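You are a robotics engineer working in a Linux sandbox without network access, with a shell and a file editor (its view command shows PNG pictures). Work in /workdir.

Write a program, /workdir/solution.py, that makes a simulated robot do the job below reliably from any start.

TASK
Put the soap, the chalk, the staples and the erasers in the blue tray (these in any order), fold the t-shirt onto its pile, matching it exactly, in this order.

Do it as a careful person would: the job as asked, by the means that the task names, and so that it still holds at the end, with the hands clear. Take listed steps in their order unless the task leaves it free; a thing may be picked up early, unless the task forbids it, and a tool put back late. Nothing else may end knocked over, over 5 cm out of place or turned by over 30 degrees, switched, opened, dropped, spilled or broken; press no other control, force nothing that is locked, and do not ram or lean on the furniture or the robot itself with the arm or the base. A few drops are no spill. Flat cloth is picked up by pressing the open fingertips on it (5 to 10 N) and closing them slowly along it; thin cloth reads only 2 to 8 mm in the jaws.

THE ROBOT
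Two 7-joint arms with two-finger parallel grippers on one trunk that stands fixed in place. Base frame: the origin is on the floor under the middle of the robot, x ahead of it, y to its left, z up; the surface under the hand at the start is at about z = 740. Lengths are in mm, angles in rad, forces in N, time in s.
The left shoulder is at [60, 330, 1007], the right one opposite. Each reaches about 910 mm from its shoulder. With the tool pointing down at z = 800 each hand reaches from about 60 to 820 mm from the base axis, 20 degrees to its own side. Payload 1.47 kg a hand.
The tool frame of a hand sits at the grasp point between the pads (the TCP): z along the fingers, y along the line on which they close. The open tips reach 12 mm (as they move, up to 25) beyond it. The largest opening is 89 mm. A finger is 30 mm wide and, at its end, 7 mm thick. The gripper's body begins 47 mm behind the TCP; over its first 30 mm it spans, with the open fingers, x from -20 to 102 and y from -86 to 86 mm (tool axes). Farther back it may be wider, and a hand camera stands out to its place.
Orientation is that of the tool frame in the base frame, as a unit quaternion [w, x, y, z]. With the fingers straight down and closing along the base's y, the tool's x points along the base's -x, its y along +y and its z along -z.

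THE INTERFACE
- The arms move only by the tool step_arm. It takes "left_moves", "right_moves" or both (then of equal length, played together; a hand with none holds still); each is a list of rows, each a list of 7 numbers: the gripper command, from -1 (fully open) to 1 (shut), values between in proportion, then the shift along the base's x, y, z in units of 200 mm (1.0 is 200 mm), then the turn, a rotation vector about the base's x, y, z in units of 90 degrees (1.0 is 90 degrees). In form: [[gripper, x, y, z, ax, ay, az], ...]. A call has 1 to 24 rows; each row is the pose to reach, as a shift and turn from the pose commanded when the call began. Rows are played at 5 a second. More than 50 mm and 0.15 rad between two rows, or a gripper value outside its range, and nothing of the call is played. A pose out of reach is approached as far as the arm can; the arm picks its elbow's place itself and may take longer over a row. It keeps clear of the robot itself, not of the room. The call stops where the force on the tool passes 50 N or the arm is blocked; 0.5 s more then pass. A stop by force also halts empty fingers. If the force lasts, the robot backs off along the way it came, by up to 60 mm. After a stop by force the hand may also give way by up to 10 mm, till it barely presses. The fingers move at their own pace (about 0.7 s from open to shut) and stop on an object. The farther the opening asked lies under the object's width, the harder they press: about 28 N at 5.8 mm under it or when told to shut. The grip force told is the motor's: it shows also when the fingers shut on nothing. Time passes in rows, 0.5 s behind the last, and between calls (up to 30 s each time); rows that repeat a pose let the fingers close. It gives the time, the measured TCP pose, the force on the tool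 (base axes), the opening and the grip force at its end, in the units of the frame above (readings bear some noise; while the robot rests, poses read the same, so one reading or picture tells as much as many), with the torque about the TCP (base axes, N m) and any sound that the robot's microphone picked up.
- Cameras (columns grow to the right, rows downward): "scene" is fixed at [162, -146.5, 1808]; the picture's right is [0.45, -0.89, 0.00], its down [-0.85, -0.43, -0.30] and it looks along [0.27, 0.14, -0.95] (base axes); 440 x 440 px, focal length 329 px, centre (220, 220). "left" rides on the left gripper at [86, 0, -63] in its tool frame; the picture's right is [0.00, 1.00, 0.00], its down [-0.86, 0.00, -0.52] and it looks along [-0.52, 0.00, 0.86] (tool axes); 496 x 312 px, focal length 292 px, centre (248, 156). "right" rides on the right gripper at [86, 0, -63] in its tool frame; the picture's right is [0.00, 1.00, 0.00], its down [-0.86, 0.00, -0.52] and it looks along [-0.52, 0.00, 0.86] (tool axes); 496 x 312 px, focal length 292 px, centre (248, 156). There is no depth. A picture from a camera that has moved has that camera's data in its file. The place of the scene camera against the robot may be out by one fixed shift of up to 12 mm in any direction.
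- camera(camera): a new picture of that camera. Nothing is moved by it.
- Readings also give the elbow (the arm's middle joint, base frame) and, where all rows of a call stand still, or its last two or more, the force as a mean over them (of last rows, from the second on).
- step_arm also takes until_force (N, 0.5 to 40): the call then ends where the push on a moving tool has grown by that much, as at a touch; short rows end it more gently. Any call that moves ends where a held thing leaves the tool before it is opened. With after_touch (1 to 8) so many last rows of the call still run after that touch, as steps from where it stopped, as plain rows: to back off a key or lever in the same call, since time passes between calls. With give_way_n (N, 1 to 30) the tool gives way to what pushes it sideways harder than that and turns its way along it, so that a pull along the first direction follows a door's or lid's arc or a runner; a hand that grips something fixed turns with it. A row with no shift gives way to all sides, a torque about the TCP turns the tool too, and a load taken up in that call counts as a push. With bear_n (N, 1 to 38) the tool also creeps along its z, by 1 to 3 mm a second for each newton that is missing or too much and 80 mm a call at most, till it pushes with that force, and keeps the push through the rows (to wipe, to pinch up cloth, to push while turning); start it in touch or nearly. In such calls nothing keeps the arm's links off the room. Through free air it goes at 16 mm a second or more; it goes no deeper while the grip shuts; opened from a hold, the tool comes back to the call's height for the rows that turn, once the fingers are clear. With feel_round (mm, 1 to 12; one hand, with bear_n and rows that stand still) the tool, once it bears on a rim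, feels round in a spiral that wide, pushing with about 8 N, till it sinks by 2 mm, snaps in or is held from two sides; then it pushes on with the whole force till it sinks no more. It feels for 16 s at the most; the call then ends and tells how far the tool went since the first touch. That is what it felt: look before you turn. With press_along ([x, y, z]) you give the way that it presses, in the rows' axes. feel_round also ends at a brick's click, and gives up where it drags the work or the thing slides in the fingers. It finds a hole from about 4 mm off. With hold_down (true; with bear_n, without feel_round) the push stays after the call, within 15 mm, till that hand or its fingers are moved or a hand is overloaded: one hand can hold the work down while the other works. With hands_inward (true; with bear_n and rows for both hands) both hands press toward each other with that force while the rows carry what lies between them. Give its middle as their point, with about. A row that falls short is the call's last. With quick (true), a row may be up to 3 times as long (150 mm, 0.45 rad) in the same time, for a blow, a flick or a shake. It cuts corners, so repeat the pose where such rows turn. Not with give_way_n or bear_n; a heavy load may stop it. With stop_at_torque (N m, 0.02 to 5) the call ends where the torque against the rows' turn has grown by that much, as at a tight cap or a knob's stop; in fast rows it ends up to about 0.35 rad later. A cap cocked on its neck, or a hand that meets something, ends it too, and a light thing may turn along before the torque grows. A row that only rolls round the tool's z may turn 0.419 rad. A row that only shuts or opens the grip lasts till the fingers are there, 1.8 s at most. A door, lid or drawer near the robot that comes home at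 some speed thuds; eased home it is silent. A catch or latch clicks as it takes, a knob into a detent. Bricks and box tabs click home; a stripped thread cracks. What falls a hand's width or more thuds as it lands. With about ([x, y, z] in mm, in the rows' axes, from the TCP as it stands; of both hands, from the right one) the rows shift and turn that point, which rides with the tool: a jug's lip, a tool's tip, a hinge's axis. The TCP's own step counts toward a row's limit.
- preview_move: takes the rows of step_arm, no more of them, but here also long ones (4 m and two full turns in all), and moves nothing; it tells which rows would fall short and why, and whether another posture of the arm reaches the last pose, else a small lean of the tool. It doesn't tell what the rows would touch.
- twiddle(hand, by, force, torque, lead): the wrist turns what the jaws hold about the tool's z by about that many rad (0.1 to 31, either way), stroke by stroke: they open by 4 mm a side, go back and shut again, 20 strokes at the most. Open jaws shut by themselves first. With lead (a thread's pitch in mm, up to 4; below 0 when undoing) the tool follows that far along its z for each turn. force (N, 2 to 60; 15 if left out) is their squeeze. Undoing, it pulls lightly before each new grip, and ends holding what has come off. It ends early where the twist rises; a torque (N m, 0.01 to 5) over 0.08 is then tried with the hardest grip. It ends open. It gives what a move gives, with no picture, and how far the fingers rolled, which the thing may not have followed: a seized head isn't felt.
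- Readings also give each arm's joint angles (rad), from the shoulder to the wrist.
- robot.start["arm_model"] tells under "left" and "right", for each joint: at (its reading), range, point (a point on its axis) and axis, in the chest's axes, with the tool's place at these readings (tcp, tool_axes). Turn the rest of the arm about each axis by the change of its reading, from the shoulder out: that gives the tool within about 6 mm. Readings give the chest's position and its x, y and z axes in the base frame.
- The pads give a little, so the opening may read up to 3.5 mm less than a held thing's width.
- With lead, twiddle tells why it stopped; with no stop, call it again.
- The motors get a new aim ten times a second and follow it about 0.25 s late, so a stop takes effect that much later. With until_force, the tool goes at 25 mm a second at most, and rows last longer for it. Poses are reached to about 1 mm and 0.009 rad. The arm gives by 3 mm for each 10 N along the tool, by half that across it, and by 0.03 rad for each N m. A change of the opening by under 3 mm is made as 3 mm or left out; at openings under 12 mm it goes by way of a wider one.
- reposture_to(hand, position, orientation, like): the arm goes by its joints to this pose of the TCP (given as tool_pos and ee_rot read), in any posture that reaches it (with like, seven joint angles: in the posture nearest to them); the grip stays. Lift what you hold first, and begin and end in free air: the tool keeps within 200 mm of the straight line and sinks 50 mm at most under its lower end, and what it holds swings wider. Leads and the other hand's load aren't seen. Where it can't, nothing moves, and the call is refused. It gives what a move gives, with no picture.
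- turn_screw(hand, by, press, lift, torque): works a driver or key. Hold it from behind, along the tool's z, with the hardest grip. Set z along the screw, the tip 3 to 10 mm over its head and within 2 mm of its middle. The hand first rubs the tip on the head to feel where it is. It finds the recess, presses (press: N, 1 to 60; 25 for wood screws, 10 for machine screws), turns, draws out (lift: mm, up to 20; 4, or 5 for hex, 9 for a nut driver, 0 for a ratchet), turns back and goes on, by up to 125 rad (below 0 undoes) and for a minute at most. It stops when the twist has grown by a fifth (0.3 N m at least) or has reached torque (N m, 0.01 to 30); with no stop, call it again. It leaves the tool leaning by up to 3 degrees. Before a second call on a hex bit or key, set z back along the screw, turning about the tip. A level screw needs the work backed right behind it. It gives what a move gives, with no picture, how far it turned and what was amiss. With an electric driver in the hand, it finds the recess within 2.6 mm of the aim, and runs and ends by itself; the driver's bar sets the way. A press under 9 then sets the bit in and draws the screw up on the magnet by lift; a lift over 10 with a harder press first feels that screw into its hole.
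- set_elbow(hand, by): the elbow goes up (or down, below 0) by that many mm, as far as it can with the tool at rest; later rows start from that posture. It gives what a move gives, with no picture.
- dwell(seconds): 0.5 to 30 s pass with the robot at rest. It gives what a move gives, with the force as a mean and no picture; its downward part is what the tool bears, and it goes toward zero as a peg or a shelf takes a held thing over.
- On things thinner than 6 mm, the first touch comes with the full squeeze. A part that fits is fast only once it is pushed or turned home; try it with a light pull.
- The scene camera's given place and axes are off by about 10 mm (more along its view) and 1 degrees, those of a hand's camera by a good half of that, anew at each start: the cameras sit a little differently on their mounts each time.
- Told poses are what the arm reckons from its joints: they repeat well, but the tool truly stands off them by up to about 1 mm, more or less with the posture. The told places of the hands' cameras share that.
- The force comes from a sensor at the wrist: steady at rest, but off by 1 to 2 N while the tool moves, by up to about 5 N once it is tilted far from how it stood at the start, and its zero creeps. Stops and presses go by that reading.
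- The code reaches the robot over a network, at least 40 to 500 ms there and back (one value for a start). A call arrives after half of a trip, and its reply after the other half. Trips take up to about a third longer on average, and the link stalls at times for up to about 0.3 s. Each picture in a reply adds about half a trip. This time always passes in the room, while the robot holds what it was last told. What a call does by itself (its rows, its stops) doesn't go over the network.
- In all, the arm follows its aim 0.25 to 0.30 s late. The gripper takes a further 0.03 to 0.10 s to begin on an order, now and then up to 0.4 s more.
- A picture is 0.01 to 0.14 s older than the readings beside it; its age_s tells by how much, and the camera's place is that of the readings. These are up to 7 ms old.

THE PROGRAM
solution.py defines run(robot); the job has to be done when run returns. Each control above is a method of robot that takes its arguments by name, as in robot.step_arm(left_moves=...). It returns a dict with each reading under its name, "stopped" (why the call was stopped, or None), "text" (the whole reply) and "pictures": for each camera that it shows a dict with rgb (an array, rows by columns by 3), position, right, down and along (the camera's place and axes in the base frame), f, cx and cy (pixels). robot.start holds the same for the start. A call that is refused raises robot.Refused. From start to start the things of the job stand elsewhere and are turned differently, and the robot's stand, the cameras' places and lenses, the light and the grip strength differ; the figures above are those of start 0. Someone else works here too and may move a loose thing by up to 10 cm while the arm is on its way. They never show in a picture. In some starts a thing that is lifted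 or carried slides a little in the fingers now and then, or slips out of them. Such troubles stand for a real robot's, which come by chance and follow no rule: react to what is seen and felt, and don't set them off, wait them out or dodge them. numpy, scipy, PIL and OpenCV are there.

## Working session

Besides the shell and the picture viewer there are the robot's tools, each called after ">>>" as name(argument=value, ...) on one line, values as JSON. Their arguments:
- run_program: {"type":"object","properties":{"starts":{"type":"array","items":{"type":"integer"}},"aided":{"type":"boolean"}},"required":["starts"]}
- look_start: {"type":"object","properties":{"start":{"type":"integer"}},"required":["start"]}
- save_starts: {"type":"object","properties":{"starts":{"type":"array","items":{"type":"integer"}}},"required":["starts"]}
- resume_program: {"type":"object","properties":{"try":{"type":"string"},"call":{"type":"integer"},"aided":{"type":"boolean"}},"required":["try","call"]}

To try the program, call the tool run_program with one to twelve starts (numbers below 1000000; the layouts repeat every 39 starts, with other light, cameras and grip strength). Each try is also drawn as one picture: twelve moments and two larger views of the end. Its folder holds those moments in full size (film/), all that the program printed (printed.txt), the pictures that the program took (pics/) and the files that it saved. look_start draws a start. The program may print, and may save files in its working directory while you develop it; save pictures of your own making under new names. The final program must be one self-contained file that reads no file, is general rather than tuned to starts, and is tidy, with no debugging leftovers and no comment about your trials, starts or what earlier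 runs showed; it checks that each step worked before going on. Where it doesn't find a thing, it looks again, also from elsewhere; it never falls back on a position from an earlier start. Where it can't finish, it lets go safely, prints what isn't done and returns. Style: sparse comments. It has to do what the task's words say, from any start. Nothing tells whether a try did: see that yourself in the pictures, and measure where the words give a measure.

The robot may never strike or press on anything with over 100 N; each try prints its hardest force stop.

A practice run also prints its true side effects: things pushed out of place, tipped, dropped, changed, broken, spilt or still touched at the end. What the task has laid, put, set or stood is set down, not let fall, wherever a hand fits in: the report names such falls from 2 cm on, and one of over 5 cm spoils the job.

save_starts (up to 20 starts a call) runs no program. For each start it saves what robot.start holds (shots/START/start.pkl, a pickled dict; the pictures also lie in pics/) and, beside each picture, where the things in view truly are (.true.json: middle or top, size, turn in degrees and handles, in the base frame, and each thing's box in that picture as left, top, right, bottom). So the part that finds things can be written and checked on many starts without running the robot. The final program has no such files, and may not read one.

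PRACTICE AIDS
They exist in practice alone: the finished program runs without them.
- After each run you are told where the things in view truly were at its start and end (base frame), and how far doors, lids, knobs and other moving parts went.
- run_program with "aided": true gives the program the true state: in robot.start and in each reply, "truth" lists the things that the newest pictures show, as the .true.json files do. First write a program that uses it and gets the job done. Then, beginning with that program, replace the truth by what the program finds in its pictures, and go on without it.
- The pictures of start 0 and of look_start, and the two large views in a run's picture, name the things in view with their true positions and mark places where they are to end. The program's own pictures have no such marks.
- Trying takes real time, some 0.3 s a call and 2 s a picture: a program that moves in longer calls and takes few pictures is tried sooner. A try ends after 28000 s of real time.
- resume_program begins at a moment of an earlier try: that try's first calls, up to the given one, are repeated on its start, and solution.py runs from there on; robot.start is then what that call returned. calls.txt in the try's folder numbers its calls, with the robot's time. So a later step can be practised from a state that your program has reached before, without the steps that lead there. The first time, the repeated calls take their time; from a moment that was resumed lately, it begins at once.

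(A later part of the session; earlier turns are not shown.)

```bash
cd /workdir; ls; ls dev runs | head -100; cat dev/b2.py
```

```text
dev
pics
runs
shots
solution.py
start0
v
dev:
b2.py
base.py
e1.py
e2.py
e3.py
e4.py
e5.py
e6.py
kin.py
m.py
sheet.py
vis.py

runs:
002_start1
004_start0
005_start0
005_start1
005_start2
005_start3
006_start17
006_start2
006_start4
006_start7
007_start15
008_start0
008_start1
008_start14
008_start18
008_start19
008_start23
008_start29
008_start3
008_start36
008_start6
008_start7
008_start9
009_start0
009_start1
009_start14
009_start18
009_start19
009_start23
009_start29
009_start3
009_start36
009_start6
009_start7
009_start9
import numpy as np, cv2, pickle, time
from scipy import ndimage as ndi
from scipy.spatial.transform import Rotation as Rot

HANDS = ("left", "right")
SIDE = {"left": 1, "right": -1}
SHOULDER = {"left": np.array([60., 330, 1007]), "right": np.array([60., -330, 1007])}
TABLE = 740.0
TIP = 24.0
T0=time.time()
def log(*a):
    with open("log.txt","a") as f: print("[%.0f]"%(time.time()-T0),*a,file=f)
def wrap(a): return (a+np.pi)%(2*np.pi)-np.pi
def near_axis(a,ref): return ref+wrap(2*(a-ref))/2
def at(xy,z): return np.array([xy[0],xy[1],z],float)
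def unit(a): return np.array([np.cos(a),np.sin(a)])
def angle(v): return float(np.arctan2(v[1],v[0]))
def norm(v): return float(np.linalg.norm(v))
def hat(v): return np.asarray(v,float)/max(norm(v),1e-9)
def perp(v): return np.array([-v[1],v[0]])
def grip_for(mm): return float(np.clip(1 - 2 * mm / 89.0, -1, 1))
def bearing(h,p): return angle(np.asarray(p[:2])-SHOULDER[h][:2])
def radial(h,p): return norm(np.asarray(p[:2])-SHOULDER[h][:2])
def orient(yaw,tilt=0.0,toward=None):
    toward=yaw if toward is None else toward
    return Rot.from_rotvec(-tilt*at(perp(unit(toward)),0))*Rot.from_euler("z",yaw)*Rot.from_quat([1,0,0,0])
def stretch(h,tip,R):
    z=R.apply([0,0,1.]); d=np.asarray(tip)-(247+TIP)*z-SHOULDER[h]
    a=d@z
    return float(np.hypot(a,norm(d-a*z)-76))
REACH=628
def carry(h,tip,yaw,least=0.0):
    b=bearing(h,tip)
    for t in np.arange(least,1.2,0.02):
        R=orient(yaw,t,b)
        if stretch(h,tip,R)<REACH: break
    return np.array(tip,float),R
def level_grasp(h,tip,yaw):
    best=None
    for dy in np.arange(-1.5,1.51,0.1):
        y=yaw+dy; s=1 if np.cos(y-bearing(h,tip))>0 else -1
        for t in np.arange(0,0.85 if s>0 else 0.4,0.04):
            if stretch(h,tip,orient(y,s*t))<REACH+6:
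                c=abs(dy)+1.2*t
                if best is None or c<best[0]: best=(c,y,s*t)
                break
    return best

class Arms:
    def __init__(s, robot):
        s.r = robot; s.last = robot.start; s.n = 0
        s.grip = {h: -1.0 for h in HANDS}
        s.sync()
    def sync(s):
        s.p = {h: s.pos(h) for h in HANDS}
        s.R = {h: Rot.from_quat(np.roll(s.last[h + "_ee_rot"], -1)) for h in HANDS}
    def pos(s, h): return np.array(s.last[h + "_tool_pos"], float)
    def tip(s,h): return s.p[h]+s.R[h].apply([0,0,TIP])
    def play(s, tracks, **kw):
        n = max(len(t) for t in tracks.values())
        for i in range(0, n, 24):
            args = {}
            for h, t in tracks.items():
                args[h + "_moves"] = [[float(g), *map(float, (p - s.p[h]) / 200), *map(float, (R * s.R[h].inv()).as_rotvec() / (np.pi / 2))] for p, R, g in t[i:i + 24]]
                s.p[h], s.R[h], s.grip[h] = t[min(i + 23, n - 1)]
            s.last = s.r.step_arm(**args, **kw)
            bad = s.last["stopped"] or "out of reach" in s.last["text"]
            if bad or kw: s.sync()
            if bad:
                log("STOP", s.last["stopped"], [l[:200] for l in s.last["text"].split("\n") if "out of reach" in l], s.last["left_joint angles"], s.last["right_joint angles"])
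                return False
        return True
    def go(s, goals, step=46.0, hold=0, **kw):
        """goals: hand -> list of (fingertip, R, grip); None keeps the former value"""
        cur = {h: (s.tip(h), s.R[h], s.grip[h]) for h in goals}
        tr = {h: [] for h in goals}
        for k in range(max(len(g) for g in goals.values())):
            nxt, n = {}, 1
            for h, g in goals.items():
                w = tuple(g[min(k, len(g) - 1)]) + (None,) * 3
                nxt[h] = tuple(c if v is None else v for c, v in zip(cur[h], w))
                turn = (nxt[h][1] * cur[h][1].inv()).magnitude()
                n = max(n, int(np.ceil((norm(nxt[h][0] - cur[h][0])+TIP*turn) / step)), int(np.ceil(turn / 0.145)))
            for h in goals:
                (p0,R0,g0),(p1,R1,g1)=cur[h],nxt[h]
                rv = (R1 * R0.inv()).as_rotvec()
                for f in np.arange(1, n + 1)/n:
                    R=Rot.from_rotvec(rv * f) * R0
                    tr[h].append((p0 + f * (p1 - p0)-R.apply([0,0,TIP]), R, g1))
            cur = nxt
        for h in goals: tr[h] += [tr[h][-1]] * hold
        return s.play(tr, **kw)
    def repost(s,h,tip,R,like):
        s.last = s.r.reposture_to(hand=h, position=[float(v) for v in tip-R.apply([0,0,TIP])], orientation=[float(v) for v in np.roll(R.as_quat(), 1)], like=like)
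        s.sync()
    def shot(s, cam, tag=""):
        r = s.r.camera(camera=cam)
        p = r["pictures"][cam]
        s.n += 1; s.truth=r.get("truth")
        pickle.dump({"pic": p, "truth": s.truth, "last": {k: v for k, v in s.last.items() if k not in ("pictures", "arm_model")}}, open(f"s{s.n:03d}_{cam}_{tag}.pkl", "wb"))
        return p
    def status(s,tag):
        L=s.last
        log(tag,"t=%.1f"%L["time"],*[f"{h[0]}:{np.round(s.tip(h)).astype(int).tolist()} F{L[h+'_contact_force']} o{L[h+'_opening']} g{L[h+'_finger_force']}" for h in HANDS])

def project(p,P):
    d=np.asarray(P,float)-p["position"]; z=d@p["along"]
    return np.stack([p["cx"]+p["f"]*(d@p["right"])/z,p["cy"]+p["f"]*(d@p["down"])/z],-1)
```

```bash
cd /workdir; cat dev/e6.py; cat dev/m.py; cat dev/vis.py
```

```text
HOME=[0.2,-0.3,0,1.6,0,1.3,0]
PARK={"left":(np.array([400,450,1000.]),orient(0,0.1)),"right":(np.array([400,-330,1000.]),orient(0.2,0.1))}
def eye(xy,z,yaw=0.0,tilt=0.544):
    R=orient(yaw,tilt)
    return at(xy,z)-R.apply([86,0,-63-TIP]),R
def tshirt(t):
    for x in t or []:
        if x["name"]=="teal t-shirt": return x
def tidy(A,h):
    q=A.last[h+"_joint angles"]
    if abs(q[2])>1.1 or q[5]<0.3 or abs(q[4])>1.4:
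        A.repost(h,A.tip(h),A.R[h],HOME); log("repost",h,q,A.last[h+"_joint angles"])
def boxes_aided(A):
    t={x["name"]:x for x in A.r.start["truth"]}
    tr=t["blue tray"]; ax=unit(np.radians(tr["yaw"]+90)); lat=perp(ax)
    plan=[("soap","left",-93,20),("erasers","right",93,-20),("staples","right",31,20),("chalk","right" if radial("right",t["chalk"]["centre"])<700 else "left",-31,-20)]
    for n,h,a,b in plan:
      for k in range(3):
        o="right" if h=="left" else "left"; sg=-SIDE[h]
        A.go({o:[PARK[o]]})
        c=t[n]["centre"]; w=t[n]["size"][1]
        az=near_axis(np.radians(t[n]["yaw"]),sg*np.pi/2); q=np.array(tr["centre"][:2])+a*ax+b*lat
        A.go({h:[(at(c,860),orient(az),-1)]}); A.shot(h,n); t.update({x["name"]:x for x in A.truth}); c=t[n]["centre"]
        az=near_axis(np.radians(t[n]["yaw"]),sg*np.pi/2)
        A.go({h:[(at(c,800),orient(az),grip_for(w+25)),(at(c,747),)]})
        A.go({h:[(None,None,1)]})
        az=near_axis(np.radians(tr["yaw"]),sg*np.pi/2)
        ok=A.go({h:[(at(c,792),),(at(q,795),orient(az)),(at(q,751.5),)]})
        A.go({h:[(None,None,grip_for(w+8)),(at(A.tip(h),860),)]})
        if ok: break
        A.shot(h,n); t.update({x["name"]:x for x in A.truth})
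    A.go({"right":[PARK["right"]]}); A.status("boxes")
class Shape: pass
def look(A,tag,c=None,z=1320):
    c=A.mid if c is None else c
    up={h:[(at(A.tip(h),max(A.tip(h)[2],830)),)] for h in HANDS}
    A.go({"left":up["left"]+[eye(c,z)+(-1,)],"right":up["right"]+[PARK["right"]+(-1,)]})
    for h in HANDS: tidy(A,h)
    p=A.shot("left",tag); S=tshirt(A.truth); log("LOOK",tag,"t=%.0f"%A.last["time"],S and (S["own_corners"],S["neck"],S["lies_open"]))
    i=np.arange(-320,320,2.); X,Y=np.meshgrid(c[0]+i,c[1]+i,indexing="ij")
    uv=project(p,np.stack([X,Y,np.full_like(X,745)],-1)).astype(np.float32)-.5
    im=cv2.remap(p["rgb"],uv[...,0],uv[...,1],cv2.INTER_LINEAR).astype(float)+2
    r,g,b=im.transpose(2,0,1)
    m=(g>1.35*r)&(b<1.2*g)&(b>.7*g)&(g>25)&(Y<A.yl+12)&(Y>A.yr-25)
    m=ndi.binary_opening(m,iterations=1); teal=m.copy()
    lab,n=ndi.label(m); m=ndi.binary_fill_holes(lab==1+np.argmax(np.bincount(lab.ravel())[1:]))
    cs=max(cv2.findContours(m.astype(np.uint8),cv2.RETR_EXTERNAL,cv2.CHAIN_APPROX_NONE)[0],key=len)[:,0]
    C=ndi.gaussian_filter1d(np.stack([X[cs[:,1],cs[:,0]],Y[cs[:,1],cs[:,0]]],1),1.5,axis=0,mode="wrap")
    if np.sum(C[:,0]*np.roll(C[:,1],-1)-C[:,1]*np.roll(C[:,0],-1))<0: C=C[::-1]
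    s=np.r_[0,np.cumsum(np.linalg.norm(np.diff(np.r_[C,C[:1]],axis=0),axis=1))]; u=np.arange(0,s[-1],2.)
    o=Shape(); o.C=np.stack([np.interp(u,s,np.r_[C[:,k],C[0,k]]) for k in (0,1)],1)
    t=np.roll(o.C,-7,0)-np.roll(o.C,7,0); t/=np.linalg.norm(t,axis=1)[:,None]; o.N=np.stack([t[:,1],-t[:,0]],1)
    o.front=(m&~teal).sum()*4>1200; o.S=S; o.centre=np.array([X[m].mean(),Y[m].mean()]); o.area=m.sum()*4
    o.K=np.array(S["own_corners"]+[S["neck"]])[:,:2]
    return o
def pinch(A,spots,width=44,force=7,lift=0):
    """spots: hand -> (xy, yaw)"""
    w={}; A.yaw=getattr(A,"yaw",{})
    for h,(xy,yaw) in spots.items():
        g=level_grasp(h,at(xy,745),yaw)
        if g is None: log("unreachable",h,xy); return False
        R=orient(g[1],g[2]); A.yaw[h]=g[1]
        p=at(xy,746+lift+15*abs(np.sin(g[2])))
        mid=carry(h,at((A.tip(h)[:2]+xy)/2,max(880,(A.tip(h)[2]+820)/2)),g[1]/2)
        w[h]=[mid,(p-R.apply([0,0,60]),R,grip_for(width)),(p,)]
    if not A.go(w): return False
    A.go({h:[(None,None,1)] for h in spots},bear_n=force); A.status("pinch")
    return all(A.last[h+"_opening"]>1 for h in spots)
def release(A,hands,w=26):
    A.go({h:[(None,None,grip_for(w))] for h in hands})
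def path(h,pts,least=0):
    out=[]
    for (p,y),(q,z) in zip(pts[:-1],pts[1:]):
        n=max(1,int(norm(q-p)/130+abs(z-y)/1.0+.5))
        out+=[carry(h,p+(q-p)*f,y+(z-y)*f,least) for f in np.arange(1,n+1)/n]
    return out
def hang(A,xy,out):
    if not pinch(A,{"left":(xy,near_axis(angle(out)+np.pi/2,bearing("left",xy)))},width=40): release(A,["left"]); return
    a=np.array([A.x0+50,A.yr+110]); b=np.array([A.x0+500,A.yl-60]); d=hat(b-a); y=A.yaw["left"]
    p=A.tip("left")
    A.go({"left":path("left",[(p,y),(at((p[:2]+a)/2,1050),y),(at(a,1290),0)])},hold=2)
    A.go({"left":path("left",[(at(a,1290),0),(at(a+d*40,1220),0),(at(b-d*90,810),0),(at(b,760),0)])}); A.status("laid1")
    release(A,["left"],40)
    return b
def two(A,a,b,D,drop,slant=0.0,xend=None,width=44):
    """a,b: (xy, outward normal)"""
    cost=lambda l,r: max(radial("right",r[0])-620,0)+max(radial("left",l[0])-620,0)+60*abs(wrap(angle(l[0]-r[0])-2.0))
    if cost(b,a)<cost(a,b): a,b=b,a
    line=angle(a[0]-b[0])
    yl=near_axis(angle(a[1])+np.pi/2,line-0.5)
    yr=near_axis(angle(b[1])+np.pi/2,bearing("right",b[0]) if radial("right",b[0])>660 else line-np.pi+0.8)
    if not pinch(A,{"left":(a[0],yl),"right":(b[0],yr)},width=width): release(A,HANDS); return False
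    D0=norm(a[0]-b[0]); D=D or D0
    rel={h:A.yaw[h]-line for h in HANDS}
    f=unit(slant); end=np.array([xend,A.yc]); l1=slant+np.pi/2; line=l1+wrap(line-l1)
    rel={h:A.yaw[h]-line for h in HANDS}
    def pose(c,z,l,d): return {h:carry(h,at(c+SIDE[h]*unit(l)*d/2,z),float(np.clip(rel[h]+l,-2.2,2.2))) for h in HANDS}
    def run(keys,**k):
        ws=[]
        for p,q in zip(keys[:-1],keys[1:]):
            n=max(1,int(np.hypot(norm(q[0]-p[0]),q[1]-p[1])/130+abs(q[2]-p[2])/.4+.5))
            ws+=[pose(*[u+(v-u)*t for u,v in zip(p,q)]) for t in np.arange(1,n+1)/n]
        return A.go({h:[w[h] for w in ws] for h in HANDS},**k)
    c0=(a[0]+b[0])/2; start=end-f*(drop+70)
    start=start+f*max(0,(270-start[0])/f[0])
    top=TABLE+drop+40
    k=[(c0,750,line,D0),((c0+start)/2,(750+top)/2+40,(line+l1)/2,min(D,D0)),(start,top,l1,D)]
    ok=run(k,hold=3); A.status("hung")
    ok=ok and run([k[-1],(start+f*35,TABLE+drop-20,l1,D),(end-f*90,795,l1,D),(end,756,l1,D)],step=40); A.status("laid2")
    release(A,HANDS,30); return ok
def spot(o,i,inset=15):
    i%=len(o.C); return o.C[i]-o.N[i]*inset,o.N[i]
def nearest(o,p): return int(np.argmin(np.linalg.norm(o.C-p,axis=1)))
def endspot(o,i,inset=15):
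    m=o.C[np.linalg.norm(o.C-o.C[i],axis=1)<60].mean(0); d=hat(o.C[i]-m)
    return o.C[i]-d*inset,d
def hemspots(o):
    e=hat(o.K[1]-o.K[0]); n=perp(e); n=n*np.sign(n@(o.K[0]-o.centre))
    return [spot(o,nearest(o,o.K[0]+e*22+n*8)),spot(o,nearest(o,o.K[1]-e*22+n*8))]
def flip(A,p,q,high=0.7,land=14,width=44,lift=0,out=None):
    h="left"; d=hat(q-p); r=norm(q-p)/2
    y=near_axis(angle(d if out is None else out)+np.pi/2,bearing(h,p))
    if not pinch(A,{h:(p,y)},width=width,lift=lift): release(A,[h]); return
    y=A.yaw[h]; n=max(4,int(r/22))
    pts=[at(p+d*r*(1-np.cos(t)),748+high*r*np.sin(t)+(land-8)*t/np.pi) for t in np.linspace(0,np.pi,n+1)[1:]]
    A.go({h:[carry(h,t,y) for t in pts]}); A.status("flipped"); release(A,[h],22)
    A.go({h:[(A.tip(h)+[0,0,70],)]})
def run(robot):
    A = Arms(robot)
    S=tshirt(robot.start["truth"]); c=np.array(S["centre"]); sx=round(c[0]/50)*50
    var=int(abs(robot.start["left_tool_pos"][0]*10))%2; log("VAR",var)
    A.repost("left",np.array([450,250,1030.]),orient(0,0.3),HOME); A.repost("right",np.array([400,-250,1030.]),orient(0,0.3),HOME)
    A.go({"left":[eye([450,220],1330)],"right":[PARK["right"]]}); A.shot("left","cal0"); T={x["name"]:x for x in A.truth}
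    A.go({"left":[eye([420,400],1250,1.57)]}); A.shot("left","cal1"); T.update({x["name"]:x for x in A.truth})
    pile=[x for x in A.truth if x["name"]=="folded teal t-shirt"]; pile=max(pile,key=lambda x:x["centre"][2])
    A.go({"left":[eye([450,220],1200),eye([420,80],1150,-1.57)]}); A.shot("left","cal2")
    A.go({"left":[eye([450,220],1200)]})
    boxes_aided(A)
    tr=T["blue tray"]; A.yr=tr["centre"][1]+85; A.yl=pile["centre"][1]-110; A.yc=(A.yr+A.yl)/2; A.edge=sx-300; A.x0=max(A.edge,250); A.mid=np.array([A.x0+250,A.yc])
    o=look(A,"heap")
    for attempt in range(2):
        i=int(np.argmax(np.linalg.norm(o.C-o.centre,axis=1)))
        for k in range(3):
            b=hang(A,*endspot(o,i,12)); o=look(A,"long")
            if b is None: i=int(np.argmax(np.linalg.norm(o.C-o.centre,axis=1))); continue
            j=int(np.argmax(o.C@hat(b-o.centre))); i=int(np.argmax(np.linalg.norm(o.C-o.C[j],axis=1))); L=norm(o.C[i]-o.C[j]); log("L",L)
            if L>455: break
        two(A,endspot(o,i),endspot(o,j),L-25,260,slant=-0.45,xend=A.x0+310); o=look(A,"diag")
        i=nearest(o,o.K[4])
        if norm(o.C[i]-o.K[4])<20: break
    xend=min(A.x0+450,max(A.edge+425,700))
    two(A,spot(o,i+62),spot(o,i-62),235,400,xend=xend); o=look(A,"shoulders")
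    if o.front or var:
        two(A,*hemspots(o),250,400,xend=xend); o=look(A,"hem")
    if o.front:
        i=nearest(o,o.K[4]); two(A,spot(o,i+62),spot(o,i-62),235,400,xend=xend); o=look(A,"shoulders")
    K=o.K; up=hat(K[4]-(K[0]+K[1])/2); lat=perp(up); N=K[4]
    def mirror(p,s): return p-2*((p-N)@lat-s*92)*lat
    for hem,sl in ((0,3),(1,2)):
        s=np.sign((K[hem]-N)@lat)
        p=o.K[sl]-up*22-s*lat*18
        flip(A,p,mirror(p,s),out=hat(s*lat-up*.6)); o=look(A,"sleeve")
        p=o.K[hem]+up*28-s*lat*10
        flip(A,p,mirror(p,s),high=0.9); o=look(A,"side")
    u=(o.C-N)@up; v=(o.C-N)@lat; top=u.max(); hem=u[abs(v)<25].min()
    p=N+up*(hem+16); q=N+up*(2*(top-226)-hem-16)
    flip(A,p,q,high=0.75,land=22,width=50); o=look(A,"packet")
    u=(o.C-N)@up; v=(o.C-N)@lat; bot=u[abs(v)<25].min(); v0=(np.percentile(v,5)+np.percentile(v,95))/2
    p=N+up*(bot+20)+lat*v0; P=np.array(pile["centre"][:2]); pa=unit(np.radians(pile["yaw"]+90))
    turn=wrap(angle(pa)-angle(-up)); h="left"
    y=near_axis(angle(up)+np.pi/2,-np.pi/2*np.sign(turn) if abs(turn)>1.5 else 1.0)
    if pinch(A,{h:(p,y)},width=60,force=8,lift=6):
        y=A.yaw[h]; y1=y+turn; far=P+pa*114; near=P-pa*100
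        A.go({h:path(h,[(A.tip(h),y),(at(p+up*110,900),y),(at(p+up*180,1030),y)])},step=35,hold=2)
        A.go({"right":[(np.array([A.x0+150,A.yr-100,1000]),orient(1.3,1.1))]}); A.shot("right","carry")
        A.go({h:path(h,[(A.tip(h),y),(at(far+pa*10,1040),y1)])},step=35,hold=3); A.shot("right","carry")
        A.go({h:path(h,[(A.tip(h),y1),(at(far,1005),y1),(at(far-pa*70,950),y1),(at(near+pa*45,835),y1),(at(near,802),y1)])},step=25); A.status("placed")
        release(A,[h],40); A.go({h:[(A.tip(h)+[0,0,80],)]})
    A.yl=2000; look(A,"end",c=P,z=1150); log(tshirt(A.truth))
    A.go({"left":[(at(P-[0,260],900),orient(1.57,1.2))]}); A.shot("left","endside")
import sys,glob,pickle,numpy as np,cv2
# m.py out scale cols files...
out,sc,cols=sys.argv[1],float(sys.argv[2]),int(sys.argv[3])
ims=[]
for f in sys.argv[4:]:
    im=pickle.load(open(f,'rb'))['pic']['rgb'][:,:,::-1].copy() if f.endswith('pkl') else cv2.imread(f)
    im=cv2.resize(im,None,fx=sc,fy=sc,interpolation=cv2.INTER_CUBIC if sc>1 else cv2.INTER_AREA)
    cv2.putText(im,f.split('/')[-1][:-4],(3,14),0,0.45,(0,255,255),1)
    ims.append(im)
w=max(i.shape[1] for i in ims)
rows=[]
for k in range(0,len(ims),cols):
    r=ims[k:k+cols]; h=max(i.shape[0] for i in r)
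    R=np.zeros((h,w*cols,3),np.uint8)
    for j,i in enumerate(r): R[:i.shape[0],j*w:j*w+i.shape[1]]=i
    rows.append(R)
cv2.imwrite(out,np.vstack(rows))
import numpy as np, cv2, pickle
def project(p,P):
    d=np.asarray(P,float)-p["position"]; z=d@p["along"]
    return np.stack([p["cx"]+p["f"]*(d@p["right"])/z,p["cy"]+p["f"]*(d@p["down"])/z],-1)
def ortho(p,c,half=300,z=745,mm=1.0):
    n=int(2*half/mm); i=(np.arange(n)+.5)*mm-half
    X,Y=np.meshgrid(c[0]-i,c[1]-i,indexing="ij")
    uv=project(p,np.stack([X,Y,np.full_like(X,z)],-1)).astype(np.float32)-0.5
    return cv2.remap(p["rgb"],uv[...,0],uv[...,1],cv2.INTER_CUBIC)
def load(f): return pickle.load(open(f,"rb"))
def tshirt(d):
    for x in d["truth"] or []:
        if x["name"]=="teal t-shirt": return x
if __name__=="__main__":
    import sys
    out,mm,cols=sys.argv[1],float(sys.argv[2]),int(sys.argv[3]); ims=[]
    for f in sys.argv[4:]:
        d=load(f); p=d["pic"]; c=p["position"]+p["along"]*(745-p["position"][2])/p["along"][2]
        im=ortho(p,c,mm=mm)[:,:,::-1].copy(); S=tshirt(d)
        if S:
            for k,q in enumerate(S["own_corners"]+[S["neck"]]):
                u=(int((c[1]-q[1]+300)/mm),int((c[0]-q[0]+300)/mm)); cv2.circle(im,u,3,(0,0,255),-1); cv2.putText(im,"0123N"[k],(u[0]+4,u[1]),0,.5,(0,255,255),1)
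        cv2.putText(im,f.split("start")[-1][:-4]+" %d,%d"%(c[0],c[1]),(3,14),0,.45,(255,255,255),1); ims.append(im)
    ims+=[np.zeros_like(ims[0])]*(-len(ims)%cols)
    cv2.imwrite(out,np.vstack([np.hstack(ims[i:i+cols]) for i in range(0,len(ims),cols)]))
```

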